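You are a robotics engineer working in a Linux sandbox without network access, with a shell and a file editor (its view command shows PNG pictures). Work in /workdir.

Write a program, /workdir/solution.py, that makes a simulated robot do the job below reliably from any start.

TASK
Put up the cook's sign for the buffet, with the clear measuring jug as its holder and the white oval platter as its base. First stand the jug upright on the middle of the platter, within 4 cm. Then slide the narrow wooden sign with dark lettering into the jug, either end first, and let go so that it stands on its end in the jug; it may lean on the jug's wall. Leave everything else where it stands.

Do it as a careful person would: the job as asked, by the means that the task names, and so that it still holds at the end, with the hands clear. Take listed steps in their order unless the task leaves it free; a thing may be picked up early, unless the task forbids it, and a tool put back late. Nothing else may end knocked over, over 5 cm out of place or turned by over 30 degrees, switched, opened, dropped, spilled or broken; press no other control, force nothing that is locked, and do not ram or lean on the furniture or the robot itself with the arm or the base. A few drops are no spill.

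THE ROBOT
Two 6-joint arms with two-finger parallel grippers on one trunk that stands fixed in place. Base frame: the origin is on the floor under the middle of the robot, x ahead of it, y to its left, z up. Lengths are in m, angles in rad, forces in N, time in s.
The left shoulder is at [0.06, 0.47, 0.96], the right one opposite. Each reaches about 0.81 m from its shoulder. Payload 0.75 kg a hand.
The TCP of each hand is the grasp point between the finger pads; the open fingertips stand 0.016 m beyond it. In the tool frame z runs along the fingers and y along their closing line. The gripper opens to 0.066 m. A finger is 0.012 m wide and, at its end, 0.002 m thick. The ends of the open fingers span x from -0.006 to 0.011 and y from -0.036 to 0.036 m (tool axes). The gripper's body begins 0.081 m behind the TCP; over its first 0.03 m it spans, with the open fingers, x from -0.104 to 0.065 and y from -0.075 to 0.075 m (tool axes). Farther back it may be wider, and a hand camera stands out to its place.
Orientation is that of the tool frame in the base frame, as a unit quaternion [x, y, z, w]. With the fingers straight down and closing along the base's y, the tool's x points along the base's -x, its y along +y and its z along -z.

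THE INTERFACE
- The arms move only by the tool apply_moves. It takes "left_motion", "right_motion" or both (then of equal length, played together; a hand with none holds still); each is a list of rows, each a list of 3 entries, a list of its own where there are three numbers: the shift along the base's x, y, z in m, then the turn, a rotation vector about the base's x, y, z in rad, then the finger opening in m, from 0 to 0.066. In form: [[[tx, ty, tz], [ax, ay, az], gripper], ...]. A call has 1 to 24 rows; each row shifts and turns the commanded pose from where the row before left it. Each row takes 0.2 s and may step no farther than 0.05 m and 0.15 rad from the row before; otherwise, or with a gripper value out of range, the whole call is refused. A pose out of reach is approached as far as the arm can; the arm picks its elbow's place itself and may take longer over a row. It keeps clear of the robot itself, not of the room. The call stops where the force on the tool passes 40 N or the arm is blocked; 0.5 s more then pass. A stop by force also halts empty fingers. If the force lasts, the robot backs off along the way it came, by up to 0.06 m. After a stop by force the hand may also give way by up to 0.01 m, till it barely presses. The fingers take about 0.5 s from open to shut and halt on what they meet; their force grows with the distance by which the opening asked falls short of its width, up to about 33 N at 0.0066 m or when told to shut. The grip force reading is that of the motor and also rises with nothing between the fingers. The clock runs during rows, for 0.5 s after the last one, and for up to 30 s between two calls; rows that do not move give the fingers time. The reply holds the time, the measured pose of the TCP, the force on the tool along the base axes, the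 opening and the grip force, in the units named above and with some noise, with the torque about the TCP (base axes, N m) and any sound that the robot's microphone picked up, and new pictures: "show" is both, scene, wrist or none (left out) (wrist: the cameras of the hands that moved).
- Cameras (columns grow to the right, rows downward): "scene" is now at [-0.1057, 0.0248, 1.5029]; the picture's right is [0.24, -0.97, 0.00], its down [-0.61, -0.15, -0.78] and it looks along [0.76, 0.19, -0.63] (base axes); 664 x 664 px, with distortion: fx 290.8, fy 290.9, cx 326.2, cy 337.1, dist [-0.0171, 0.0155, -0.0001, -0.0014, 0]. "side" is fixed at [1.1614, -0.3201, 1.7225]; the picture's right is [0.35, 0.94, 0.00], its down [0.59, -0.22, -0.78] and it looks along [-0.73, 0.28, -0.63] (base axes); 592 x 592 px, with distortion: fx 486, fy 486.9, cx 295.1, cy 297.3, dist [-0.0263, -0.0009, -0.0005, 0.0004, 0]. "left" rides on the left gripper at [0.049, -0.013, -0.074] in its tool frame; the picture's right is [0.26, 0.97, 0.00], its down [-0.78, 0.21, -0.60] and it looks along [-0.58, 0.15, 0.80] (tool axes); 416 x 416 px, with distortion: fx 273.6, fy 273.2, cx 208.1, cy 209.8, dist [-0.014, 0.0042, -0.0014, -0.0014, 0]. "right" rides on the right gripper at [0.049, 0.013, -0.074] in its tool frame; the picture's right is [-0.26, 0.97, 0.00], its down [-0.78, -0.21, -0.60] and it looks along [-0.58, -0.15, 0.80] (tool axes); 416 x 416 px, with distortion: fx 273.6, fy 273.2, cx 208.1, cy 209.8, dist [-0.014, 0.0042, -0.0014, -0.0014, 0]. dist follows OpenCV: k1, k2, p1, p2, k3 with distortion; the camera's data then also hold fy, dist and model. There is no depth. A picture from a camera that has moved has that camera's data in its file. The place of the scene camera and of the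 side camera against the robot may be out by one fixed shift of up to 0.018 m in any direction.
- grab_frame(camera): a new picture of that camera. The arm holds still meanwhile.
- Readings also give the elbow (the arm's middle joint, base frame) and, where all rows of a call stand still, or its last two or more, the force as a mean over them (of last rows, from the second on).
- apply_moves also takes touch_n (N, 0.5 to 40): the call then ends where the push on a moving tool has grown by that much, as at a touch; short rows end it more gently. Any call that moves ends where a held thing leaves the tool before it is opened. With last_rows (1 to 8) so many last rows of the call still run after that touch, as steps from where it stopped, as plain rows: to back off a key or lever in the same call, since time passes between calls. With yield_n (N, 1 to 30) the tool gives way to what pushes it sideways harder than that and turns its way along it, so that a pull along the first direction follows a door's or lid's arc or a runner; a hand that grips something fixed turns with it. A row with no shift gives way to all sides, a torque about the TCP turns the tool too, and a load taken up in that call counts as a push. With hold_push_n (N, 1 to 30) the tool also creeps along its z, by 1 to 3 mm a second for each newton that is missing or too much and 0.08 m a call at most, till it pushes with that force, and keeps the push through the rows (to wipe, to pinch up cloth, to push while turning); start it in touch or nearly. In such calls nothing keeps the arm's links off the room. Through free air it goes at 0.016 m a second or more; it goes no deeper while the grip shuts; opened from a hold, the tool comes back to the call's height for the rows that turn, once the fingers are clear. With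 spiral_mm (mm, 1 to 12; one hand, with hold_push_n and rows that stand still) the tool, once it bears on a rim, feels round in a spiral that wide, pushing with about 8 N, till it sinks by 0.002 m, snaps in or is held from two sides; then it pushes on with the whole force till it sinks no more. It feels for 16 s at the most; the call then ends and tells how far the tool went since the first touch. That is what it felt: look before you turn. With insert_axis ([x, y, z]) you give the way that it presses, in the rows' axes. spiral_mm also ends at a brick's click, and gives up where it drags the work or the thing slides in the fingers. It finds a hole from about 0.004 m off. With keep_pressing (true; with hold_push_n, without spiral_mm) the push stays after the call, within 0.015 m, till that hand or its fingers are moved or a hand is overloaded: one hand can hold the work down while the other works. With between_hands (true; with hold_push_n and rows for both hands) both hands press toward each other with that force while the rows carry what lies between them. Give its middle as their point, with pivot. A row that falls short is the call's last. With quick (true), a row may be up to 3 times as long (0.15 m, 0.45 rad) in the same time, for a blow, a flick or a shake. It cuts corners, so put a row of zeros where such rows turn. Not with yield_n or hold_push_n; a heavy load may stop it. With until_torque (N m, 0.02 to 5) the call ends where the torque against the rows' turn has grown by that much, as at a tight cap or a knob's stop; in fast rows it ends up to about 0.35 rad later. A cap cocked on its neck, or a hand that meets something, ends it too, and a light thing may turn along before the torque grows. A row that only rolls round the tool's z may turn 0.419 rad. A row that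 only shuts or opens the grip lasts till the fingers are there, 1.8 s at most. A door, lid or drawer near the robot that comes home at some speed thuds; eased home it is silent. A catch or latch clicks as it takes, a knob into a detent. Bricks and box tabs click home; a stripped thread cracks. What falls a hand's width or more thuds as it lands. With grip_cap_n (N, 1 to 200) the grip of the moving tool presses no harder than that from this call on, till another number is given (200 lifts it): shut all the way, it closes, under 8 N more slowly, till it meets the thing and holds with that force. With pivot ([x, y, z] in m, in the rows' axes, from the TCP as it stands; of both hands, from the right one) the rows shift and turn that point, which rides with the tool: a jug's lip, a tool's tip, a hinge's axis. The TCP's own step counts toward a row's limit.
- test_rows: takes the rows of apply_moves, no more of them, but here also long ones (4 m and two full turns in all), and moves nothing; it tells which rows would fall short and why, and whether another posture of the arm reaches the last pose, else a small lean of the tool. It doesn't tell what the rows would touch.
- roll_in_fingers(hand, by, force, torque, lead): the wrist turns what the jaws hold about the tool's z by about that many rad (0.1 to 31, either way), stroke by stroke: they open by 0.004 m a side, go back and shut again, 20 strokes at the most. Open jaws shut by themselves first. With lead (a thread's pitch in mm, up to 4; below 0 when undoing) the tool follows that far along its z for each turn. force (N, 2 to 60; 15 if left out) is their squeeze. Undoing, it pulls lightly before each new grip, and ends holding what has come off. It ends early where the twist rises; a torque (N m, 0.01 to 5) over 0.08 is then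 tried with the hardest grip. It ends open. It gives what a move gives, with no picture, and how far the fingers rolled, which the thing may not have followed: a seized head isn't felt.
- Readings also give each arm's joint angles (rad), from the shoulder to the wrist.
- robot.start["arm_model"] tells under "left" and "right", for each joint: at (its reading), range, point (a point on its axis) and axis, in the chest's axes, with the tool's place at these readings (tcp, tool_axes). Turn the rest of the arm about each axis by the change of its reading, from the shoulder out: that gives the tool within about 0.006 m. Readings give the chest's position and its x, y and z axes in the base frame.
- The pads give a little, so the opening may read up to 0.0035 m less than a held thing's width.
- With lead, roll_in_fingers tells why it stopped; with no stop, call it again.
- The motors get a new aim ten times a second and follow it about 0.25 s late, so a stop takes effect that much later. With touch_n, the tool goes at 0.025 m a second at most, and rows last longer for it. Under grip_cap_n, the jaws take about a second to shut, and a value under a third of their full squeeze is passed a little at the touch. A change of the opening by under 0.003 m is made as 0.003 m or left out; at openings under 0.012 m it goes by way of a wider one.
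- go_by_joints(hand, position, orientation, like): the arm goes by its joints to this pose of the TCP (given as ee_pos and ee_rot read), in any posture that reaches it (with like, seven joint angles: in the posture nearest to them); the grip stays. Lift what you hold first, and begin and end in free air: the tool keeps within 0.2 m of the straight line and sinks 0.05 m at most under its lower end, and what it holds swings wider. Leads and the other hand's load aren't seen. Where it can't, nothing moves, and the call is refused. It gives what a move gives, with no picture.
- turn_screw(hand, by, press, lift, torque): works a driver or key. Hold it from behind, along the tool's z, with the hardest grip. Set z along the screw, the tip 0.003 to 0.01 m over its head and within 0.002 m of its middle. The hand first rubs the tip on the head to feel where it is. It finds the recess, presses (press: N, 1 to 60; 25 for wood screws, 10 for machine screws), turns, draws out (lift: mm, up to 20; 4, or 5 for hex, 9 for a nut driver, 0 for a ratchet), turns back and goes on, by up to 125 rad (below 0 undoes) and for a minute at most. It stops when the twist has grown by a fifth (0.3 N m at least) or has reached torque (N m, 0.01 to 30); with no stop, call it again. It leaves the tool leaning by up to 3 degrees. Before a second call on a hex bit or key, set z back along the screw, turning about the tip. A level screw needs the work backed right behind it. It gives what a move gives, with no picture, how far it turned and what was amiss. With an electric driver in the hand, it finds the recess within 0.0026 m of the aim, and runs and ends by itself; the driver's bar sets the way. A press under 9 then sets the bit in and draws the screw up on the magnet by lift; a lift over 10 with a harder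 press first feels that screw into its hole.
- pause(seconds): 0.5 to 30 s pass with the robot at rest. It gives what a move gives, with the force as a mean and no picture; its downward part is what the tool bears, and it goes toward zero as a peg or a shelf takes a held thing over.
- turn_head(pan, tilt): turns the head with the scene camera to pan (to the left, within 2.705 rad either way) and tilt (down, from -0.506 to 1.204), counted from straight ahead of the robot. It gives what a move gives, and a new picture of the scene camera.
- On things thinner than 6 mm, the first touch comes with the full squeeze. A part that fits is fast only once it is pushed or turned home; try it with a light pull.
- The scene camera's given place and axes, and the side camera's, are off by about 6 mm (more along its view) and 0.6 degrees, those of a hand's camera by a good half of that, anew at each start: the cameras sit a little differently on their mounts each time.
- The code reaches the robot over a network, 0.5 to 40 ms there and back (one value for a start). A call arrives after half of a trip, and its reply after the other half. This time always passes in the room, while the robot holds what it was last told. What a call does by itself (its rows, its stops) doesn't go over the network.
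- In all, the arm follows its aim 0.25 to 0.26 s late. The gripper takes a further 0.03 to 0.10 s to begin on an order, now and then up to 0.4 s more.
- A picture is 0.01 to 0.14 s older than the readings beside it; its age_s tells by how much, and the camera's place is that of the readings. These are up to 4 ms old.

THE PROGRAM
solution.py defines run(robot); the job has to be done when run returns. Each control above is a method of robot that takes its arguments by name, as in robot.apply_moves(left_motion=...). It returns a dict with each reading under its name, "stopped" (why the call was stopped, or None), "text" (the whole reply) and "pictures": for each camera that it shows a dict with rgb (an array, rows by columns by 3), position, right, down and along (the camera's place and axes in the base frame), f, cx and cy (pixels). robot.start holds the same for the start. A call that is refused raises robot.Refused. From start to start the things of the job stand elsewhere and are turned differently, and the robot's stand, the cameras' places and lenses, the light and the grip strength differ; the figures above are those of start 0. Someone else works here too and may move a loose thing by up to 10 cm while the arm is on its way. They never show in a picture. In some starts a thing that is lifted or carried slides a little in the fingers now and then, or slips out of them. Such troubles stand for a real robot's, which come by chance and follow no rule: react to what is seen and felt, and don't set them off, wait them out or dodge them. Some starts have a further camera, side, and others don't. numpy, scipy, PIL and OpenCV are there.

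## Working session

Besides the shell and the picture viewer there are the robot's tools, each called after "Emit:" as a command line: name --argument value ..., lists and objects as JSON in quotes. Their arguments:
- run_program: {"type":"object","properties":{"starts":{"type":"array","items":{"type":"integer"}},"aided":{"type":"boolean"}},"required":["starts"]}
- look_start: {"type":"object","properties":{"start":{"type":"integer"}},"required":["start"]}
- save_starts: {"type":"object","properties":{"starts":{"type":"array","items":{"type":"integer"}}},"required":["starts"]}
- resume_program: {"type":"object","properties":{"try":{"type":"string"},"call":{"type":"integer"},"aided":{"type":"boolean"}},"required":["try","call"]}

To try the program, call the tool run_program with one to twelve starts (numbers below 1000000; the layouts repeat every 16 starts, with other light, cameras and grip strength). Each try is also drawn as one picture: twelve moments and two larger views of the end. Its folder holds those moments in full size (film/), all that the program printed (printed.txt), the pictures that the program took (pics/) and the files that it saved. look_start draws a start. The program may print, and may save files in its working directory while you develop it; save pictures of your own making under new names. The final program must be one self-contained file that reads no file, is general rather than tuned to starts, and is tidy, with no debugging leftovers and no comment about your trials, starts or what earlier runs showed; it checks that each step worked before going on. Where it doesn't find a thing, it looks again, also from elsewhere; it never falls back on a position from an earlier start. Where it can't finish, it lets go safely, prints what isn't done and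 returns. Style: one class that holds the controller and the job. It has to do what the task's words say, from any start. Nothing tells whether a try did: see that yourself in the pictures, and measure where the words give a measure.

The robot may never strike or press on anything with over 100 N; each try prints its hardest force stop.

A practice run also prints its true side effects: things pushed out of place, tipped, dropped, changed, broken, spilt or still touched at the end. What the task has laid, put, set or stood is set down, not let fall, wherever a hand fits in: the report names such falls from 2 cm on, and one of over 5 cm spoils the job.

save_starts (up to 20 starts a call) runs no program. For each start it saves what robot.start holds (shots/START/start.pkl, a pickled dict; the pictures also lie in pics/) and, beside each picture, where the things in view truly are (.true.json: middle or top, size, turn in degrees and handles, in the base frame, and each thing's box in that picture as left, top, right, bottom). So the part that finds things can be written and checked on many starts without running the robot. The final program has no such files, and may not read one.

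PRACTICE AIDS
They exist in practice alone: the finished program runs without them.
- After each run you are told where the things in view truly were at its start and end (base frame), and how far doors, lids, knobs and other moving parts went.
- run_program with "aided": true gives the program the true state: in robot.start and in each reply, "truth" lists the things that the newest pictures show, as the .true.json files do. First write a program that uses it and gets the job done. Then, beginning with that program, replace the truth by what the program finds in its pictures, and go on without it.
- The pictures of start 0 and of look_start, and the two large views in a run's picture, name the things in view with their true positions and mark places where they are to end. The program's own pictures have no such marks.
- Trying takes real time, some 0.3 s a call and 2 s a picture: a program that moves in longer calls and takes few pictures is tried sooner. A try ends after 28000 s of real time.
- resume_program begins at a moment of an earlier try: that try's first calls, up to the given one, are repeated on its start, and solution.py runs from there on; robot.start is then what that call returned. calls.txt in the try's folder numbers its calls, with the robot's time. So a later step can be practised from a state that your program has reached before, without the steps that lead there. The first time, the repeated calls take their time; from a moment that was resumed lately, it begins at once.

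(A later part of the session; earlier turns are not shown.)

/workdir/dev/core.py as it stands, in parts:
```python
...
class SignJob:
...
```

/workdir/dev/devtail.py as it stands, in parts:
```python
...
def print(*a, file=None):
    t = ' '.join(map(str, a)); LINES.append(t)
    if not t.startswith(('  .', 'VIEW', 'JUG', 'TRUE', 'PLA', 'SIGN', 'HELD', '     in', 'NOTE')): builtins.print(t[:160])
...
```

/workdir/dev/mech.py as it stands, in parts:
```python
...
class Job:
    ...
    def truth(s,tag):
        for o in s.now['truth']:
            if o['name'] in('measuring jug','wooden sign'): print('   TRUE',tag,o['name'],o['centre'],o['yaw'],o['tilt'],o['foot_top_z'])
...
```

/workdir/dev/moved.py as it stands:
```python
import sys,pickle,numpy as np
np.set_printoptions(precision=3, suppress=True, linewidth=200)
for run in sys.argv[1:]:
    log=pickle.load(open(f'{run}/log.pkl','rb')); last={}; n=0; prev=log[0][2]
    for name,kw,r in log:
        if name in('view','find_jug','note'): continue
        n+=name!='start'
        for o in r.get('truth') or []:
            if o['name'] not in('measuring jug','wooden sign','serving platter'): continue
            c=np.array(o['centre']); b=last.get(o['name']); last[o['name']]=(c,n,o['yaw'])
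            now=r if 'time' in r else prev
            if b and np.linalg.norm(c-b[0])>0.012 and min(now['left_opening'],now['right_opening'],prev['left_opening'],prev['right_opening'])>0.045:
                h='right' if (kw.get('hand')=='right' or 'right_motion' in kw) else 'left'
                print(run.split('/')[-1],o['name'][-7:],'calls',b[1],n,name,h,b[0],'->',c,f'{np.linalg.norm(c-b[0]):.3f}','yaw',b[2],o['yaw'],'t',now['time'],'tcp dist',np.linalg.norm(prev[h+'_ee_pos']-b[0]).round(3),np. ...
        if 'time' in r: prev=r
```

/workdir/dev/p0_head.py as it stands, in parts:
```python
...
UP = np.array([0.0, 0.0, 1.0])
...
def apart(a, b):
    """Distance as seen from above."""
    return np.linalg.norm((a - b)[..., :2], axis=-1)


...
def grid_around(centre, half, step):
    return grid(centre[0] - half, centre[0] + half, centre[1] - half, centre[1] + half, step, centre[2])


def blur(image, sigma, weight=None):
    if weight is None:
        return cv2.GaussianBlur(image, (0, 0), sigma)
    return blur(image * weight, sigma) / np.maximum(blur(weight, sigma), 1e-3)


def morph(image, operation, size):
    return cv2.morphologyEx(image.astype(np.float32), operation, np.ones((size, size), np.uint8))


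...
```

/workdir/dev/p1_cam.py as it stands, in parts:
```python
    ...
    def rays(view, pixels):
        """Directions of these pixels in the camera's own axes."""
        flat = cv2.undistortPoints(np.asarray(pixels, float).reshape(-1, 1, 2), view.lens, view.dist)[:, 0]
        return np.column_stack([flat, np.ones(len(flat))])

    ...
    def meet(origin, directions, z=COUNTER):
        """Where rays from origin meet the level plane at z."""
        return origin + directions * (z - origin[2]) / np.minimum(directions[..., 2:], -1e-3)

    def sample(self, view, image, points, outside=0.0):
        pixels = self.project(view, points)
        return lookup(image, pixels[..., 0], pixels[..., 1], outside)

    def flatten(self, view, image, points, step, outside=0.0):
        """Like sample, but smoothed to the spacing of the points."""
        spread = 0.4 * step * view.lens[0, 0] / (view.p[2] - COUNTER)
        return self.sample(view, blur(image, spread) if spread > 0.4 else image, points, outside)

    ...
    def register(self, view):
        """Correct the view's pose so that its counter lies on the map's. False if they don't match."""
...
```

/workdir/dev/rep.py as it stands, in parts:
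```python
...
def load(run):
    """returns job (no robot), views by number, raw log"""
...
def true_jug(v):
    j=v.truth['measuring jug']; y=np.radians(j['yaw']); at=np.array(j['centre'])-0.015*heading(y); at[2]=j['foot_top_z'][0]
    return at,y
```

```bash
cd /workdir/runs; grep -v '^  \.\|^PLATTER\|^SIGN\|^PLAN\|before fing' 009_start2/full.txt | cut -c1-140 | sed 's/sign \[.*//' | head -90; python3 ../dev/moved.py 009_*
```

```text
VIEW 0 left ok=True shift=[ 1.9  2.6 -0.4] skew=[ 1.5 -0.6 -0.5] surprise=[ 1.1  0.6 -1.4] 1.8
VIEW 0 right ok=True shift=[2.9 2.2 4.1] skew=[-0.3 -1.1 -0.2] surprise=[1.7 3.5 3.5] 1.2
VIEW 4 left ok=True shift=[-0.  -1.4  0.8] skew=[ 0.9 -1.6 -0.6] surprise=[-0.5  2.9 -2.1] 0.8
VIEW 6 left ok=True shift=[-0.  -1.9  1.9] skew=[ 1.1 -1.5 -1. ] surprise=[ 1.5  1.1 -0.3] 0.3
VIEW 8 left ok=True shift=[ 1.6 -0.9  1.5] skew=[ 1.  -1.6 -0.8] surprise=[0.6 0.2 0.3] 0.2
VIEW 13 left ok=True shift=[ 3.3  0.9 -2.4] skew=[ 1.1 -1.5 -0.1] surprise=[-0.5 -0.2  0.2] 0.4
VIEW 15 left ok=True shift=[ 2.4 -0.1 -5.7] skew=[ 1.3 -1.2  0. ] surprise=[0.5 0.4 1.3] 0.2
VIEW 20 right ok=True shift=[1.4 7.1 4.7] skew=[ 0.4 -1.   0.1] surprise=[-2.   1.7 -3.2] 0.6
VIEW 22 right ok=True shift=[0.9 8.2 4.3] skew=[ 0.5 -1.   0.5] surprise=[ 0.2  0.5 -0.6] 0.1
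VIEW 24 right ok=True shift=[1.5 9.  2.8] skew=[ 0.3 -0.9  0.8] surprise=[ 0.2  2.8 -0.4] 0.3
VIEW 26 right ok=True shift=[0.6 9.  3.4] skew=[ 0.3 -0.7  0.8] surprise=[-0.3 -0.6 -0.2] 0.1
VIEW 31 right ok=True shift=[4.1 5.9 1.6] skew=[ 0.2 -0.9 -0.4] surprise=[ 1.  -0.2  0.5] 0.2
VIEW 33 right ok=True shift=[ 4.7  5.5 -0.2] skew=[-0.1 -0.6 -0.8] surprise=[ 0.8 -0.1  0.5] 0.3
VIEW 38 right ok=True shift=[3.2 7.3 2.2] skew=[ 0.3 -1.   0.1] surprise=[-1.5  0.3 -0. ] 0.2
VIEW 40 right ok=True shift=[2.5 8.3 2.3] skew=[ 0.3 -0.9  0.4] surprise=[-0.1  0.   0.1] 0.1
JUG view 38 at=[ 0.542 -0.081  0.91 ] score=0.23 handle=0.29@255 err=[1.1 3. ] yawerr=6 tilt=0
JUG view 40 at=[ 0.541 -0.08   0.91 ] score=0.32 handle=0.20@183 err=[0.6 3.5] yawerr=-66 tilt=0
CHOSE right [0.4  0.02 0.91] 30
VIEW 46 right ok=True shift=[4.  6.7 0.7] skew=[ 0.2 -0.9 -0.3] surprise=[ 0.5 -0.1  1. ] 0.1
JUG view 46 at=[ 0.503 -0.107  0.91 ] score=0.17 handle=0.26@216 err=[-37.4 -22.8] yawerr=-34 tilt=0
Trouble: the jug is no longer where it was
TRUE fingers 0.066->0.066 47 0.066 0.066  jug [0.57, -0.025, 0.982] yaw=-110.0 tilt=0 z=0.91 
VIEW 54 right ok=True shift=[3.6 7.3 2.1] skew=[ 0.3 -1.   0.1] surprise=[-0.1 -0.3 -0.3] 0.1
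VIEW 56 right ok=True shift=[3.2 8.  2.1] skew=[ 0.3 -1.   0.3] surprise=[ 0.2  0.5 -0.1] 0.0
JUG view 54 at=[ 0.582 -0.006  0.91 ] score=0.29 handle=0.33@249 err=[6.6 4.7] yawerr=-1 tilt=0
JUG view 56 at=[ 0.583 -0.006  0.91 ] score=0.31 handle=0.51@249 err=[7.6 4.7] yawerr=-1 tilt=0
CHOSE right [0.4  0.02 0.91] 50
VIEW 61 right ok=True shift=[3.5 6.3 0.8] skew=[ 0.2 -0.8 -0.4] surprise=[ 0.6 -0.4  0.3] 0.3
JUG view 61 at=[0.529 0.094 0.916] score=0.20 handle=0.20@171 err=[-45.9 105.2] yawerr=-79 tilt=0
Trouble: the jug is no longer where it was
TRUE fingers 0.066->0.066 62 0.066 0.066  jug [0.57, -0.025, 0.982] yaw=-110.0 tilt=0 z=0.91 
VIEW 69 left ok=True shift=[4.2 1.4 0.5] skew=[ 1.2 -1.3 -0.4] surprise=[-0.5 -0.   0.2] 0.2
VIEW 71 left ok=True shift=[4.2 0.2 1.7] skew=[ 1.2 -1.3 -0.6] surprise=[-2.4 -5.4  1.8] 0.9
JUG view 69 at=[ 0.581 -0.009  0.91 ] score=0.32 handle=0.34@249 err=[6.1 2.2] yawerr=-1 tilt=0
JUG view 71 at=[ 0.579 -0.008  0.91 ] score=0.27 handle=0.21@270 err=[4.1 3.2] yawerr=20 tilt=0
CHOSE right [0.4  0.02 0.91] 50
VIEW 76 right ok=True shift=[3.7 6.3 0.7] skew=[ 0.2 -0.8 -0.4] surprise=[ 0.4 -0.5 -0. ] 0.1
JUG view 76 at=[ 0.577 -0.01   0.91 ] score=0.22 handle=0.23@255 err=[2.1 1.2] yawerr=5 tilt=0
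VIEW 78 right ok=True shift=[3.5 6.5 0.6] skew=[ 0.2 -0.8 -0.4] surprise=[ 1.4 -0.1  0.4] 0.3
JUG view 78 at=[ 0.579 -0.008  0.91 ] score=0.15 handle=0.26@213 err=[4.1 3.2] yawerr=-37 tilt=0
TRUE fingers 0.000->0.0074 80 0.066 0.0074  jug [0.577, -0.017, 0.984] yaw=-102.0 tilt=2 z=0.908 
TRUE carried 82 0.066 0.0068  jug [0.397, 0.011, 0.999] yaw=-86.0 tilt=1 z=0.924 
TRUE before set_down 83 0.066 0.0068  jug [0.397, 0.01, 0.989] yaw=-86.0 tilt=2 z=0.913 
TRUE fingers 0.045->0.0448 85 0.066 0.0448  jug [0.398, 0.015, 0.982] yaw=-85.0 tilt=0 z=0.91 
TRUE fingers 0.066->0.0658 87 0.066 0.0658  jug [0.398, 0.015, 0.982] yaw=-84.0 tilt=0 z=0.91 
VIEW 93 left ok=True shift=[ 5.   0.5 -0. ] skew=[ 0.8 -1.5 -0.3] surprise=[ 0.5  0.2 -1.1] 0.2
VIEW 95 left ok=True shift=[4.5 0.1 1.2] skew=[ 0.8 -1.5 -0.6] surprise=[ 0.2  0.2 -0.9] 0.1
JUG view 93 at=[0.402 0.036 0.91 ] score=0.37 handle=0.29@270 err=[5.1 6.1] yawerr=-6 tilt=0
JUG view 95 at=[0.402 0.033 0.91 ] score=0.38 handle=0.28@276 err=[5.1 3.1] yawerr=0 tilt=0
CHOSE left [0.528 0.224 0.916] 20
VIEW 100 left ok=True shift=[ 4.9  1.  -2.4] skew=[ 0.8 -1.4 -0.5] surprise=[ 0.2 -1.1 -0.4] 0.2
JUG view 100 at=[0.401 0.036 0.91 ] score=0.17 handle=0.16@150 err=[4.6 5.6] yawerr=-126 tilt=0
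VIEW 102 left ok=True shift=[ 4.5  0.9 -2.6] skew=[ 0.7 -1.5 -0.6] surprise=[-0.5 -0.4 -0.4] 0.3
JUG view 102 at=[0.4   0.035 0.91 ] score=0.18 handle=0.28@141 err=[3.1 4.6] yawerr=-135 tilt=0
TRUE fingers 0.000->0.005 104 0.005 0.0658  jug [0.397, 0.01, 0.984] yaw=-89.0 tilt=2 z=0.909 
TRUE carried 106 0.0049 0.0658  jug [0.535, 0.202, 1.01] yaw=-61.0 tilt=2 z=0.935 
VIEW 108 left ok=False shift=[ 4.   1.9 -2.5] skew=[ 1.3 -1.1 -0.8] surprise=[0. 0. 0.] 0.0
TRUE before set_down 110 0.0049 0.0658  jug [0.533, 0.201, 1.005] yaw=-62.0 tilt=2 z=0.929 
TRUE fingers 0.045->0.0449 112 0.0449 0.0658  jug [0.535, 0.2, 0.989] yaw=-63.0 tilt=0 z=0.916 
TRUE fingers 0.066->0.0659 114 0.0659 0.0658  jug [0.535, 0.2, 0.989] yaw=-63.0 tilt=0 z=0.916 
VIEW 117 left ok=True shift=[ 4.9  2.1 -1.9] skew=[ 1.3 -0.9 -0.1] surprise=[0.4 0.4 0.6] 0.2
VIEW 119 left ok=True shift=[ 4.7  2.2 -3.2] skew=[ 1.4 -0.8 -0.1] surprise=[-0.   0.   0.9] 0.2
JUG view 117 at=[0.533 0.218 0.916] score=0.50 handle=0.31@300 err=[4.8 4.6] yawerr=3 tilt=0
JUG view 119 at=[0.532 0.219 0.916] score=0.42 handle=0.19@78 err=[4.3 5.1] yawerr=141 tilt=0
TRUE fingers 0.066->0.0659 120 0.0659 0.0658  jug [0.535, 0.2, 0.989] yaw=-63.0 tilt=0 z=0.916 
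VIEW 124 left ok=True shift=[ 2.3  3.5 -4.3] skew=[ 1.3 -0.6 -0.7] surprise=[ 0.   0.7 -0.5] 0.5
VIEW 126 left ok=True shift=[ 1.9  3.9 -4.4] skew=[ 1.3 -0.6 -1.1] surprise=[2.9 1.3 1.7] 0.2
TRUE fingers 0.000->0.0191 129 0.0191 0.0658  jug [0.535, 0.2, 0.989] yaw=-63.0 tilt=0 z=0.916 
VIEW 134 left ok=False shift=[4.2 0.6 1.5] skew=[ 1.6 -1.2 -0.4] surprise=[0. 0. 0.] 0.0
HELD [133, 134] at=[0.435 0.269 1.184] d=[ 0.021 -0.008 -1.   ] up=[-1.     0.006 -0.022] ov=[0.9  0.91] err=[ 4.4  3.  -1.2] yaw=16.0 tilt=
     in hand [-54.4   0.   40.1] -> [-53.8   0.8  41.7] angle [55.  53.8] nominal err=[ 2.8  3.9 -0.9]
JUG view 133 at=[0.534 0.218 0.916] score=0.61 handle=0.36@303 err=[5.6 4.4] yawerr=6 tilt=0
VIEW 137 left ok=False shift=[3.9 0.7 0.8] skew=[ 1.6 -1.1 -0.4] surprise=[0. 0. 0.] 0.0
HELD [136, 137] at=[0.531 0.218 1.168] d=[-0.017  0.003 -1.   ] up=[-1.    -0.001  0.017] ov=[0.81 0.89] err=[ 3.3  3.9 -0.1] yaw=144.0 tilt
     in hand [-53.8   0.8  41.7] -> [-54.    0.4  40.4] angle [53.8 54.5] nominal err=[ 4.4  3.4 -0.8]
TRUE before set_down 138 0.0191 0.0658  jug [0.535, 0.2, 0.989] yaw=-63.0 tilt=0 z=0.916 
TRUE fingers 0.044->0.0442 140 0.0442 0.0658  jug [0.535, 0.2, 0.989] yaw=-63.0 tilt=0 z=0.916 
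TRUE fingers 0.066->0.066 142 0.066 0.0658  jug [0.535, 0.2, 0.989] yaw=-63.0 tilt=0 z=0.916 
cpu 36.239792452
009_start2 ing jug calls 46 47 apply_moves right [ 0.535 -0.098  0.982] -> [ 0.57  -0.025  0.982] 0.081 yaw -110.0 -110.0 t 60.6 tcp dist 0.15 0.148
```

```bash
cd /workdir/dev; cat > ds.py <<'E'
import sys,glob,os; sys.path.insert(0,'/workdir/dev')
from rep import *
def groups(run):
    """sets of hand views in which the jug stood still, with truth"""
    job,views,log=load(run); out=[]; cur=[]
    for n in sorted(views):
        v=views[n]
        if v.cam=='scene' or not getattr(v,'ok',False) or 'measuring jug' not in v.truth: continue
        at,y=true_jug(v)
        if v.truth['measuring jug']['tilt']>1: continue
        # lookouts only: jug rim centre near the aim point
        d=(at+.125*UP-v.p)@v.R
        if abs(d[2]-.24)>.035 or abs(d[0])>.035 or abs(d[1]+.072)>.035: continue
        if cur and apart(true_jug(cur[-1])[0],at)>0.001: out.append(cur); cur=[]
        if all(np.linalg.norm(v.p-o.p)>0.012 for o in cur): cur.append(v)
    out.append(cur)
    return job,[g for g in out if len(g)>=3]
E
rm -f /tmp/a.png; cat > t14.py <<'E'
from ds import *
job,gs=groups(sys.argv[1]); g=gs[0]; print([v.n for v in g])
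H=W=416; px=np.dstack(np.meshgrid(np.arange(W),np.arange(H))).reshape(-1,2); tiles=[]
for v in g[:int(sys.argv[2])]:
    pts=job.meet(v.p,job.rays(v,px)@v.R.T).reshape(H,W,3); st=[]
    ch=np.float32([1.5,-.8,.3])
    for o in g[:4]:
        if o is v: continue
        r=v.tone@ch-job.sample(o,o.tone@ch,pts); u=job.sample(o,o.clear,pts)>.99
        r-=np.median(r[u&(v.clear>0)]); st.append(np.where(u,r,np.nan))
    r=np.nan_to_num(np.nanmedian(st,axis=0)); gi=cv2.cvtColor(np.clip(150+r*450,0,255).astype(np.uint8),cv2.COLOR_GRAY2BGR)
    tiles.append(np.vstack([v.rgb[:300,:,::-1].astype(np.uint8),gi[:300]]))
rows=[np.hstack(tiles[i:i+3]) for i in range(0,len(tiles)-2,3)]
cv2.imwrite('/tmp/a.png',np.vstack(rows))
E
python3 t14.py 009_start4 6 2>/dev/null
```

```text
[4, 6, 8, 10, 15, 17, 22, 24, 26, 28, 33, 35, 40]
```

View /tmp/a.png

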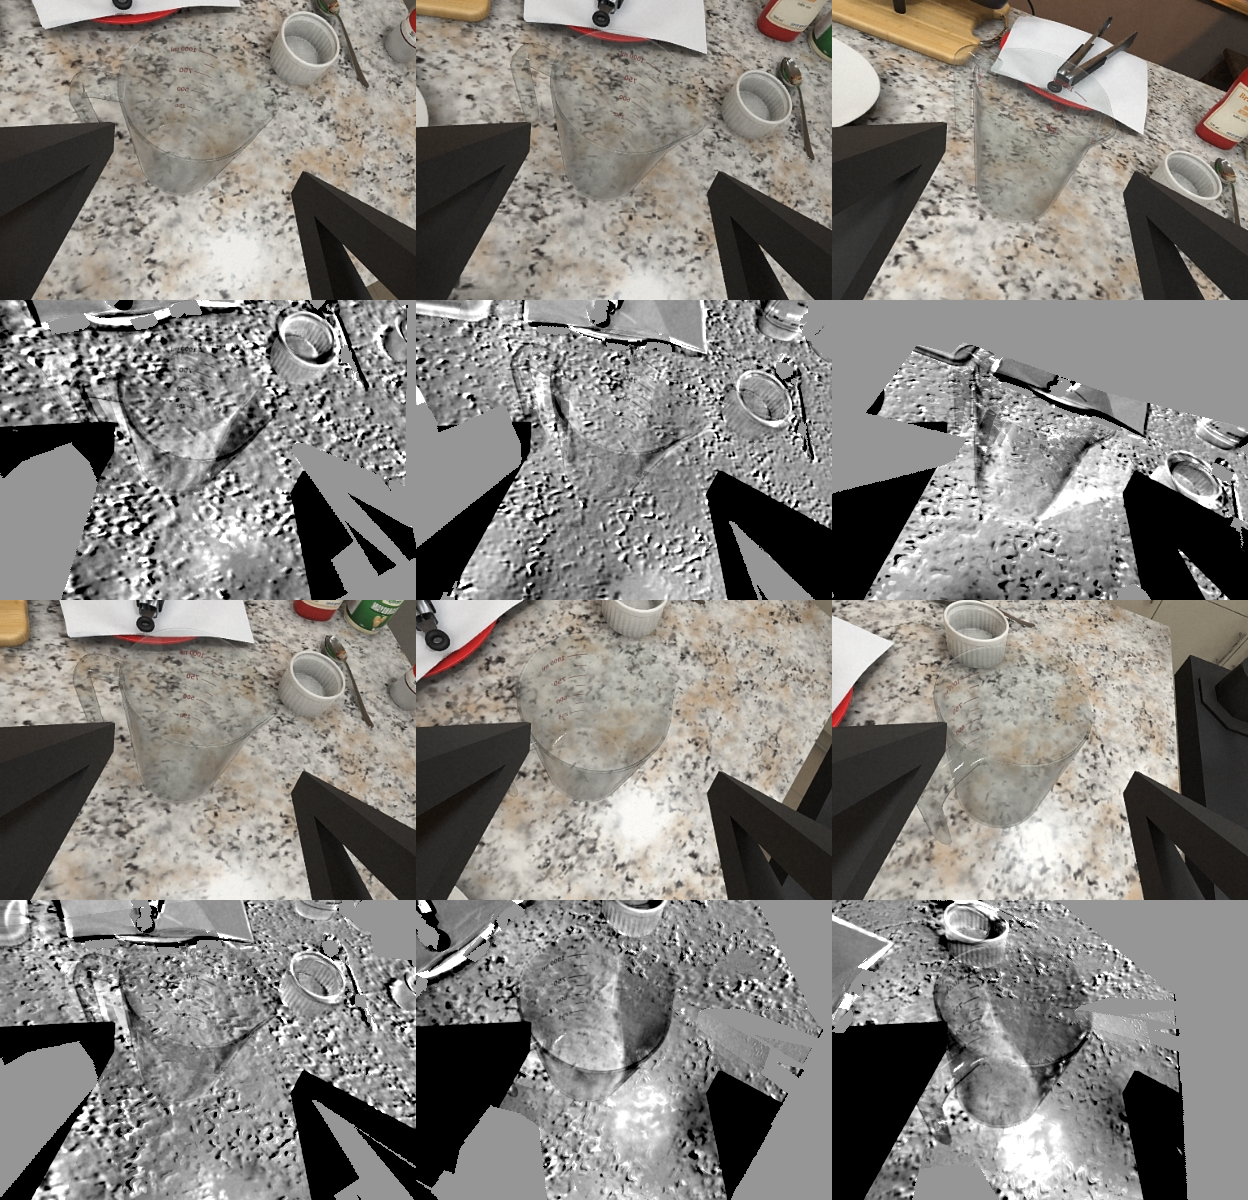

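```bash
cd /workdir/dev; cat > mkds.py <<'E'
from ds import *
import pickle
out=pickle.load(open('ds.pkl','rb')) if os.path.exists('ds.pkl') else {}
for run in sys.argv[1:]:
    run=run.split('/')[-1]
    if run in out: continue
    job,gs=groups(run)
    for g in gs:
        del g[13:]
        for v in g: job.register(v)
    out[run]=(vars(job.map),[[vars(v) for v in g] for g in gs[:3]]); print(run,[[v.n for v in g] for g in gs])
pickle.dump(out,open('ds.pkl','wb'))
E
python3 mkds.py ../runs/008_* ../runs/009_*; ls -la ds.pkl; free -g | head -2
cat > t15.py <<'E'
from ds import *
import pickle,time
D=pickle.load(open('ds.pkl','rb')); job=SignJob.__new__(SignJob); job.platter=None
m,gs=D[sys.argv[1]]; job.map=Thing(**m); g=[Thing(**v) for v in gs[0]]
ch=np.float32([1.5,-.8,.3]); tiles=[]
def predict(own,behind,usable,sig=14):
    gx,gy=np.gradient(behind); 
    basis=np.dstack([behind,gx,gy,*np.gradient(gx),np.gradient(gy,axis=1)])
    fine=np.dstack([own,basis]); fine=(fine-blur(fine,4))*usable[...,None]
    small=lambda a: blur(cv2.resize(a,None,fx=1/8,fy=1/8,interpolation=cv2.INTER_AREA),sig/8)
    fine[...,0]-=fine[...,1]
    w=1/(1+blur(fine[...,0]**2,2)/0.03**2)
    G=small((fine[...,1:,None]*fine[...,None,:]*w[...,None,None]).reshape(own.shape+(-1,))); G=G.reshape(G.shape[:2]+(6,7))
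    c=np.linalg.solve(G[...,1:]+2e-6*np.eye(6),G[...,:1])[...,0].astype(np.float32)
    c=cv2.resize(c,own.shape[::-1]); 
    basis[...,0]-=blur(behind,4,usable)
    return behind+(c*basis).sum(axis=2)
for v in g[:3]:
    near=true_jug(v)[0]; step=0.0012
    pts=grid_around(job.meet(v.p,near+.1*UP-v.p),0.25,step)
    flat=lambda s:(blur(job.flatten(s,s.tone@ch,pts,step),1.0),job.sample(s,s.clear*(1-s.olive),pts)>.99)
    own,ou=flat(v); col=[]
    for mode in (0,1):
        st=[]
        for o in g[:4]:
            if o is v: continue
            b,u=flat(o); u=morph(u&ou,cv2.MORPH_ERODE,7); t=time.time()
            r=own-(predict(own,b,u) if mode else b); r-=np.median(r[u>0]); st.append(np.where(u>0,r,np.nan))
        r=np.nan_to_num(np.nanmean(st,axis=0)); col.append(np.clip(140+r*600,0,255).astype(np.uint8)[::-1,::-1])
    tiles.append(np.vstack(col))
print(time.time()-t)
cv2.imwrite('/tmp/a.png',np.hstack(tiles))
E
rm -f /tmp/a.png; python3 t15.py 009_start4 2>&1 | grep -v Warn
```

```text
008_start1 [[4, 6, 8, 10, 15, 17, 22, 24, 26, 28, 32, 34, 39]]
008_start10 [[4, 6, 8, 10, 14, 16]]
008_start3 [[4, 6, 8, 14, 19, 21, 23, 25, 30, 32, 37]]
008_start9 [[4, 6, 8, 10]]
009_start10 [[4, 6, 8, 10, 14, 16], [46, 48, 78, 80]]
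009_start2 [[4, 6, 8, 13, 15, 20, 22, 24, 26, 31, 33]]
009_start4 [[4, 6, 8, 10, 15, 17, 22, 24, 26, 28, 33, 35, 40], [64, 66, 80, 82]]
009_start7 [[4, 6, 8, 10, 15, 17, 22, 24, 26, 28, 33, 35]]
-rw-r--r-- 1 agent agent 578464446 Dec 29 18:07 ds.pkl
               total        used        free      shared  buff/cache   available
Mem:               3           0           2           0           1           3
  r=np.nan_to_num(np.nanmean(st,axis=0)); col.append(np.clip(140+r*600,0,255).astype(np.uint8)[::-1,::-1])
0.04282855987548828
```

View /tmp/a.png

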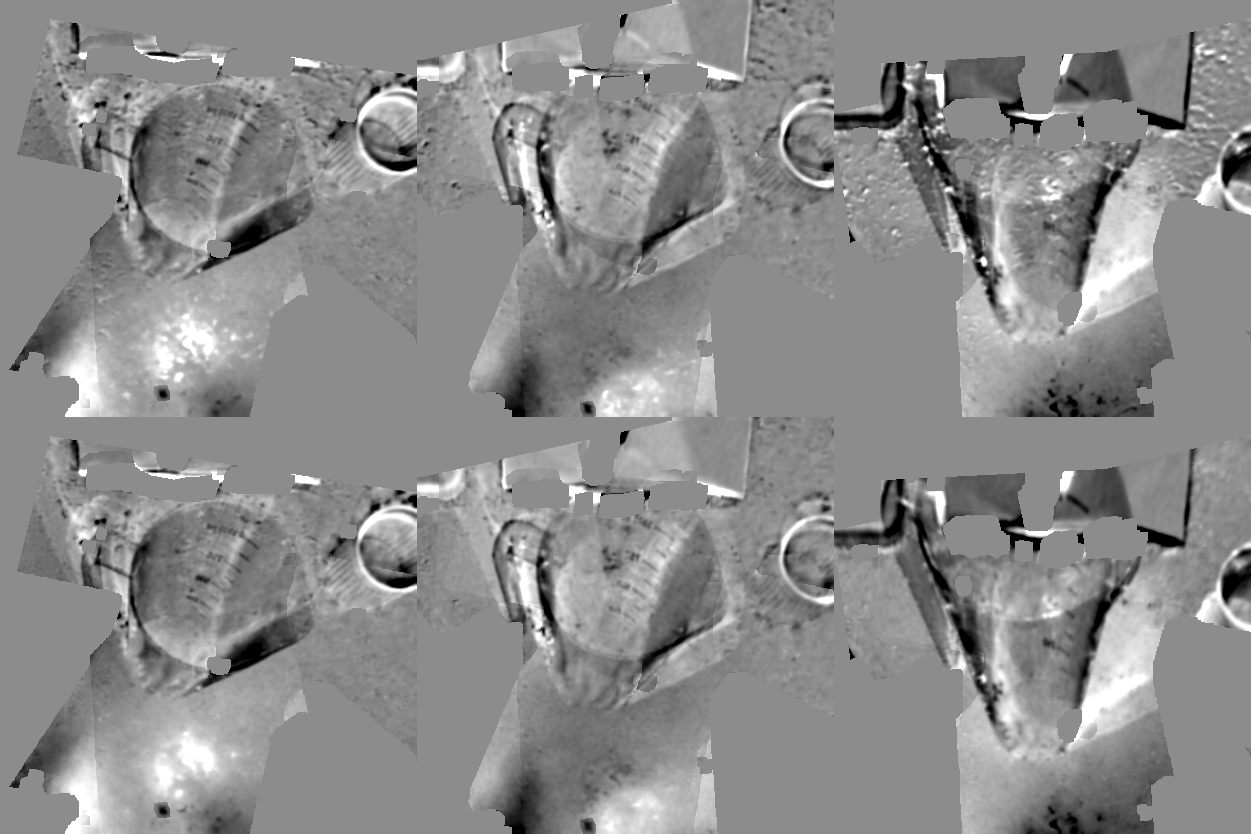

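```bash
cd /workdir/dev; ls -la; cat build.py; cat p0_head.py; cat p1_cam.py
```

```text
total 565156
drwxr-xr-x 3 agent agent      4096 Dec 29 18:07 .
drwxr-xr-x 7 agent agent      4096 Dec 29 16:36 ..
-rw-r--r-- 1 agent agent       300 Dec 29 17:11 build.py
-rw-r--r-- 1 agent agent      3935 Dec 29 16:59 coarse.py
-rw-r--r-- 1 agent agent     56198 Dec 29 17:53 core.py
-rw-r--r-- 1 agent agent      6847 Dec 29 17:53 devtail.py
-rw-r--r-- 1 agent agent 578464446 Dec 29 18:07 ds.pkl
-rw-r--r-- 1 agent agent       821 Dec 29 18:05 ds.py
-rw-r--r-- 1 agent agent      1628 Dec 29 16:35 kin.py
-rw-r--r-- 1 agent agent      7474 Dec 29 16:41 mech.py
-rw-r--r-- 1 agent agent       427 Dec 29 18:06 mkds.py
-rw-r--r-- 1 agent agent      1104 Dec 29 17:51 moved.py
-rw-r--r-- 1 agent agent       200 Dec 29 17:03 offline.py
drwxr-xr-x 2 agent agent      4096 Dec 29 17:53 old
-rw-r--r-- 1 agent agent      3695 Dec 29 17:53 p0_head.py
-rw-r--r-- 1 agent agent      9918 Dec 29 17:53 p1_cam.py
-rw-r--r-- 1 agent agent     11781 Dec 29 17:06 p2_find.py
-rw-r--r-- 1 agent agent     11714 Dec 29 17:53 p3_arm.py
-rw-r--r-- 1 agent agent     19074 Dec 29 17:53 p4_job.py
-rw-r--r-- 1 agent agent      1703 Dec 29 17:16 rep.py
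-rw-r--r-- 1 agent agent       612 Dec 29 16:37 t1.py
-rw-r--r-- 1 agent agent      1006 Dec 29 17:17 t10.py
-rw-r--r-- 1 agent agent      1372 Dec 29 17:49 t11.py
-rw-r--r-- 1 agent agent      1930 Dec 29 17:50 t12.py
-rw-r--r-- 1 agent agent      1861 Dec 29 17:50 t13.py
-rw-r--r-- 1 agent agent       799 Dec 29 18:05 t14.py
-rw-r--r-- 1 agent agent      1672 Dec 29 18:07 t15.py
-rw-r--r-- 1 agent agent       666 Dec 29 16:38 t2.py
-rw-r--r-- 1 agent agent       577 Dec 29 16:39 t3.py
-rw-r--r-- 1 agent agent      1486 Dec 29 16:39 t4.py
-rw-r--r-- 1 agent agent      1071 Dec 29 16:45 t5.py
-rw-r--r-- 1 agent agent       914 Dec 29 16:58 t6.py
-rw-r--r-- 1 agent agent      1291 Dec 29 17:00 t7.py
-rw-r--r-- 1 agent agent      1259 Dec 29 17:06 t8.py
-rw-r--r-- 1 agent agent      1196 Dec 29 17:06 t9.py
-rw-r--r-- 1 agent agent      5026 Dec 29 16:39 vis.py
import sys
rd=lambda n: open('/workdir/dev/'+n).read()
src=rd('p0_head.py')+'\nclass SignJob:\n'+rd('p1_cam.py')+rd('p2_find.py')+rd('p3_arm.py')+rd('p4_job.py')
open('/workdir/dev/core.py','w').write(src)
open('/workdir/solution.py','w').write(src+('' if 'final' in sys.argv else rd('devtail.py')))
"""Stand the measuring jug on the middle of the platter, then stand the wooden sign in the jug.

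The counter's speckles serve as a map: every picture is matched to the first scene picture, which
tells where its camera, and so the hand, truly is. The clear jug shows where two such pictures of
the same stretch of counter differ. It is carried by its rim; the sign is carried by one end.
"""
from itertools import product
from types import SimpleNamespace as Thing

import cv2
import numpy as np
from scipy.optimize import least_squares
from scipy.spatial.transform import Rotation

UP = np.array([0.0, 0.0, 1.0])
COUNTER = 0.91                              # height of the counter top
AREA = (0.16, 0.90, -0.70, 0.80)            # x and y limits of the counter that is looked at
OPEN = 0.066
STILL = (np.zeros(3), np.zeros(3))
LAG_RISING = np.array([0.003, -0.002, 0.002, 0.004, 0.003, 0.004])      # how far each joint trails its command
LAG_FALLING = np.array([-0.003, -0.074, -0.014, -0.004, -0.006, -0.004])    # the shoulder's is per metre of reach

PLATTER_AXES = np.array([0.18, 0.123])      # half length and half width
PLATTER_RIM, PLATTER_WELL = 0.028, 0.006    # heights over the counter
JUG_HEIGHT, JUG_FLOOR = 0.145, 0.007
JUG_FOOT, JUG_RIM = 0.047, 0.059            # outer radii
JUG_TAPER = (JUG_RIM - JUG_FOOT) / JUG_HEIGHT
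JUG_SPOUT, JUG_HANDLE = 0.0715, 0.1015      # how far they stand out from the jug's axis
SIGN_HALF = np.array([0.085, 0.010, 0.0225])    # half length, thickness and width
CORNERS = np.array(list(product((-1.0, 1.0), repeat=3)))


def turn(vector):
    return Rotation.from_rotvec(vector).as_matrix()


def turn_vector(matrix):
    return Rotation.from_matrix(matrix).as_rotvec()


def heading(angle):
    """Level unit vectors at these angles from the base's x."""
    return np.stack([np.cos(angle), np.sin(angle), np.zeros_like(angle, dtype=float)], axis=-1)


def azimuth(vector):
    return np.arctan2(vector[..., 1], vector[..., 0])


def apart(a, b):
    """Distance as seen from above."""
    return np.linalg.norm((a - b)[..., :2], axis=-1)


def leaning(direction, tilt):
    """Tool axes with the fingers leaning from straight down toward direction, camera on top."""
    ahead, c, s = heading(direction), np.cos(tilt), np.sin(tilt)
    return np.column_stack([c * ahead + s * UP, np.cross(ahead, UP), s * ahead - c * UP])


def grid(x0, x1, y0, y1, step, z=COUNTER):
    """Points of a level plane, x along the rows and y along the columns."""
    x, y = np.meshgrid(np.arange(x0, x1, step), np.arange(y0, y1, step), indexing="ij")
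    return np.dstack([x, y, np.full(x.shape, z)])


def grid_around(centre, half, step):
    return grid(centre[0] - half, centre[0] + half, centre[1] - half, centre[1] + half, step, centre[2])


def blur(image, sigma, weight=None):
    if weight is None:
        return cv2.GaussianBlur(image, (0, 0), sigma)
    return blur(image * weight, sigma) / np.maximum(blur(weight, sigma), 1e-3)


def morph(image, operation, size):
    return cv2.morphologyEx(image.astype(np.float32), operation, np.ones((size, size), np.uint8))


def lookup(image, columns, rows, outside=0.0):
    return cv2.remap(image, columns.astype(np.float32), rows.astype(np.float32), cv2.INTER_LINEAR,
                     borderValue=(outside,) * 4)


def peaks(score, points, count, spacing):
    """The best (score, point) pairs that lie at least spacing apart."""
    score, found = score.copy(), []
    for _ in range(count):
        index = np.unravel_index(score.argmax(), score.shape)
        found.append((float(score[index]), points[index].copy()))
        score[apart(points, points[index]) < spacing] = -np.inf
    return found

    # ---------------------------------------------------------------- cameras

    def new_view(self, picture):
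        """A picture with its camera, its colours against the counter's, and where it is not hidden."""
        axes = np.column_stack([picture["right"], picture["down"], picture["along"]])
        axes, place = Rotation.from_matrix(axes).as_matrix(), np.array(picture["position"], float)
        lens = np.array([[picture["f"], 0, picture["cx"]], [0, picture.get("fy", picture["f"]), picture["cy"]],
                         [0, 0, 1.0]])
        view = Thing(rgb=np.asarray(picture["rgb"], np.float32), p=place, R=axes, read_p=place, read_R=axes,
                     lens=lens, dist=np.array(picture.get("dist", np.zeros(5)), float), ties=None)
        colours = self.sample(view, view.rgb, grid(*AREA, 0.004)).reshape(-1, 3)
        low, high = colours.min(axis=1), colours.max(axis=1)
        colours = colours[(low > 0.75 * high) & (low > 110) & (high < 250)]
        white = 200.0
        if len(colours) > 100:
            white = np.median(colours[colours.sum(axis=1) >= np.median(colours.sum(axis=1))], axis=0)
        view.tone = np.log(blur(view.rgb, 0.6) / white + 0.02).astype(np.float32)
        red, green, blue = view.tone.transpose(2, 0, 1)
        olive = (green - blue > 0.2) & (red - green < 0.42 * (green - blue)) & (red - green > -0.04)
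        olive &= (green > -2.3) & (green < -0.03)
        view.olive = morph(morph(olive, cv2.MORPH_CLOSE, 3), cv2.MORPH_OPEN, 3)
        dark = morph((view.tone.max(axis=2) < -0.6) & (view.olive == 0), cv2.MORPH_OPEN, 7)
        lettered = morph((green < -0.4) & (green - blue > 0.07) & (red - green < 0.1), cv2.MORPH_OPEN, 3)
        view.clear = 1 - np.maximum(morph(dark, cv2.MORPH_DILATE, 3), lettered) * (1 - view.olive)
        return view

    @staticmethod
    def project(view, points, pose=None):
        place, axes = pose or (view.p, view.R)
        local = (points - place) @ axes
        depth = np.maximum(local[..., 2], 1e-3)
        x, y = np.clip(local[..., 0] / depth, -2, 2), np.clip(local[..., 1] / depth, -2, 2)
        k1, k2, p1, p2, k3 = view.dist
        r2 = x * x + y * y
        gain = 1 + r2 * (k1 + r2 * (k2 + r2 * k3))
        bent = np.stack([x * gain + 2 * p1 * x * y + p2 * (r2 + 2 * x * x),
                         y * gain + p1 * (r2 + 2 * y * y) + 2 * p2 * x * y], axis=-1)
        return bent * np.diag(view.lens)[:2] + view.lens[:2, 2]

    @staticmethod
    def rays(view, pixels):
        """Directions of these pixels in the camera's own axes."""
        flat = cv2.undistortPoints(np.asarray(pixels, float).reshape(-1, 1, 2), view.lens, view.dist)[:, 0]
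        return np.column_stack([flat, np.ones(len(flat))])

    @staticmethod
    def meet(origin, directions, z=COUNTER):
        """Where rays from origin meet the level plane at z."""
        return origin + directions * (z - origin[2]) / np.minimum(directions[..., 2:], -1e-3)

    def sample(self, view, image, points, outside=0.0):
        pixels = self.project(view, points)
        return lookup(image, pixels[..., 0], pixels[..., 1], outside)

    def flatten(self, view, image, points, step, outside=0.0):
        """Like sample, but smoothed to the spacing of the points."""
        spread = 0.4 * step * view.lens[0, 0] / (view.p[2] - COUNTER)
        return self.sample(view, blur(image, spread) if spread > 0.4 else image, points, outside)

    def speckles(self, view, points, step):
        """The counter's pattern as seen from above, and where it can be used."""
        steep = view.p[2] - COUNTER > 0.33 * np.linalg.norm(points - view.p, axis=2)
        usable = ((self.sample(view, view.clear * (1 - view.olive), points) > 0.99) & steep).astype(np.float32)
        grey = self.flatten(view, view.tone[..., 1].copy(), points, step)
        fine = 0.003 / step
        pattern = (blur(grey, fine, usable) - blur(grey, 4 * fine, usable)) * usable
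        return pattern / np.sqrt(blur(pattern ** 2, 8 * fine, usable) + 0.02 ** 2), usable

    def match_to_map(self, view, step, half, reach):
        """Points where patches of the view lie by its camera's pose, and where the map has them."""
        points = grid(*AREA, step)
        pattern, usable = self.speckles(view, points, step)
        chart = np.pad(self.speckles(self.map, points, step)[0], reach)
        whole = cv2.blur(usable, (2 * half + 1,) * 2, borderType=cv2.BORDER_CONSTANT) > 0.85
        whole[:half], whole[-half:], whole[:, :half], whole[:, -half:] = False, False, False, False
        stride = max(4, int(np.sqrt(whole.sum() / 400)))
        seen, mapped = [], []
        for i, j in np.argwhere(whole[::stride, ::stride]) * stride:
            patch = pattern[i - half:i + half + 1, j - half:j + half + 1]
            window = chart[i - half:i + half + 1 + 2 * reach, j - half:j + half + 1 + 2 * reach]
            fit = cv2.matchTemplate(window, patch, cv2.TM_CCORR_NORMED)
            a, b = np.unravel_index(fit.argmax(), fit.shape)
            if fit[a, b] > 0.5 and 0 < a < 2 * reach and 0 < b < 2 * reach:
                slope = np.array([fit[a + 1, b] - fit[a - 1, b], fit[a, b + 1] - fit[a, b - 1]])
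                curve = 2 * fit[a, b] - np.array([fit[a + 1, b] + fit[a - 1, b], fit[a, b + 1] + fit[a, b - 1]])
                shift = np.array([a, b]) - reach + slope / (2 * curve + 1e-6)
                seen.append(points[i, j])
                mapped.append(points[i, j] + np.append(shift * step, 0))
        return np.array(seen), np.array(mapped)

    def register(self, view):
        """Correct the view's pose so that its counter lies on the map's. False if they don't match."""
        first_p, first_R = view.p, view.R
        for step, half, reach, tolerance in ((0.003, 11, 30, 0.004), (0.002, 13, 8, 0.002), (0.002, 12, 3, 0.0015)):
            seen, mapped = self.match_to_map(view, step, half, reach)
            agree = cv2.findHomography(seen[:, :2], mapped[:, :2], cv2.RANSAC, tolerance)[1] if len(seen) > 20 else None
            if agree is None or agree.sum() < 20:
                break
            agree = agree.ravel() > 0
            rays, mapped = (seen[agree] - view.p) @ view.R, mapped[agree]

            def misfit(change):
                landed = self.meet(first_p + change[:3], rays @ (turn(change[3:]) @ first_R).T)
                return np.concatenate([(landed - mapped)[:, :2].ravel() / 0.002, change[:3] / 0.01, change[3:] / 0.07])

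            change = least_squares(misfit, np.zeros(6), loss="soft_l1", x_scale=0.01).x
            if np.linalg.norm(change[:3]) > 0.06 or np.linalg.norm(change[3:]) > 0.25:
                break
            view.p, view.R = first_p + change[:3], turn(change[3:]) @ first_R
        else:
            some = np.linspace(0, len(rays) - 1, 60).astype(int)
            view.ties = rays[some], self.project(self.map, mapped[some])
            return True
        view.p, view.R = first_p, first_R
        return False

    def adjust_map(self):
        """Refine the poses of the map's camera and of the first hand pictures together."""
        views = [self.map] + self.anchors

        def poses(changes):
            return [(v.read_p + c[:3], turn(c[3:]) @ v.read_R) for v, c in zip(views, changes.reshape(-1, 6))]

        def misfit(changes):
            map_pose, *hand_poses = poses(changes)
            parts = [changes / np.repeat([0.012, 0.008] + [0.008, 0.06] * len(hand_poses), 3)]
            for view, (place, axes) in zip(self.anchors, hand_poses):
                rays, pixels = view.ties
                parts.append((self.project(self.map, self.meet(place, rays @ axes.T), map_pose) - pixels).ravel() / 0.3)
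            return np.concatenate(parts)

        now = np.concatenate([np.append(v.p - v.read_p, turn_vector(v.R @ v.read_R.T)) for v in views])
        for view, pose in zip(views, poses(least_squares(misfit, now, loss="soft_l1", x_scale=0.01).x)):
            view.p, view.R = pose

    def scene_view(self):
        view = self.new_view(self.robot.grab_frame(camera="scene")["pictures"]["scene"])
        view.p = view.read_p + self.map.p - self.map.read_p
        view.R = view.read_R @ self.map.read_R.T @ self.map.R
        if np.linalg.norm(turn_vector(view.read_R @ self.map.read_R.T)) > 0.005:
            self.register(view)
        return view

    def hand_view(self, hand, picture=None):
        """A picture of that hand's camera. Those of an empty hand also calibrate its arm."""
        arm = self.arms[hand]
        view = self.new_view(picture or self.robot.grab_frame(camera=hand)["pictures"][hand])
        view.angles = self.angles(hand)
        view.p, view.R = self.camera_at(hand, view.angles)
        if arm.load is None and self.register(view):
            arm.views.append(view)
            if len(self.anchors) < 5:
                self.anchors.append(view)
                self.adjust_map()
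            self.calibrate(hand)
        return view

    def camera_at(self, hand, q):
        arm, (p, R) = self.arms[hand], self.tool_at(hand, q)
        return p + R @ (arm.camera[0] + arm.mount[:3]), R @ turn(arm.mount[3:]) @ arm.camera[1]

    def calibrate(self, hand):
        """Find the offsets of the arm's joints, shoulder and camera that explain where its pictures were taken."""
        arm = self.arms[hand]
        leeway = np.repeat([0.02, 0.05, 0.006, 0.003, 0.006], 3)

        def misfit(values):
            arm.offsets, arm.shift, arm.mount = np.split(values * leeway, [6, 9])
            parts = [values]
            for view in arm.views[-16:]:
                p, R = self.camera_at(hand, view.angles)
                parts += [(p - view.p) / 0.0015, turn_vector(R @ view.R.T) / 0.004]
            return np.concatenate(parts)

        start = np.concatenate([arm.offsets, arm.shift, arm.mount]) / leeway
        misfit(least_squares(misfit, start + 1e-3, loss="soft_l1", f_scale=2, max_nfev=15).x)
```

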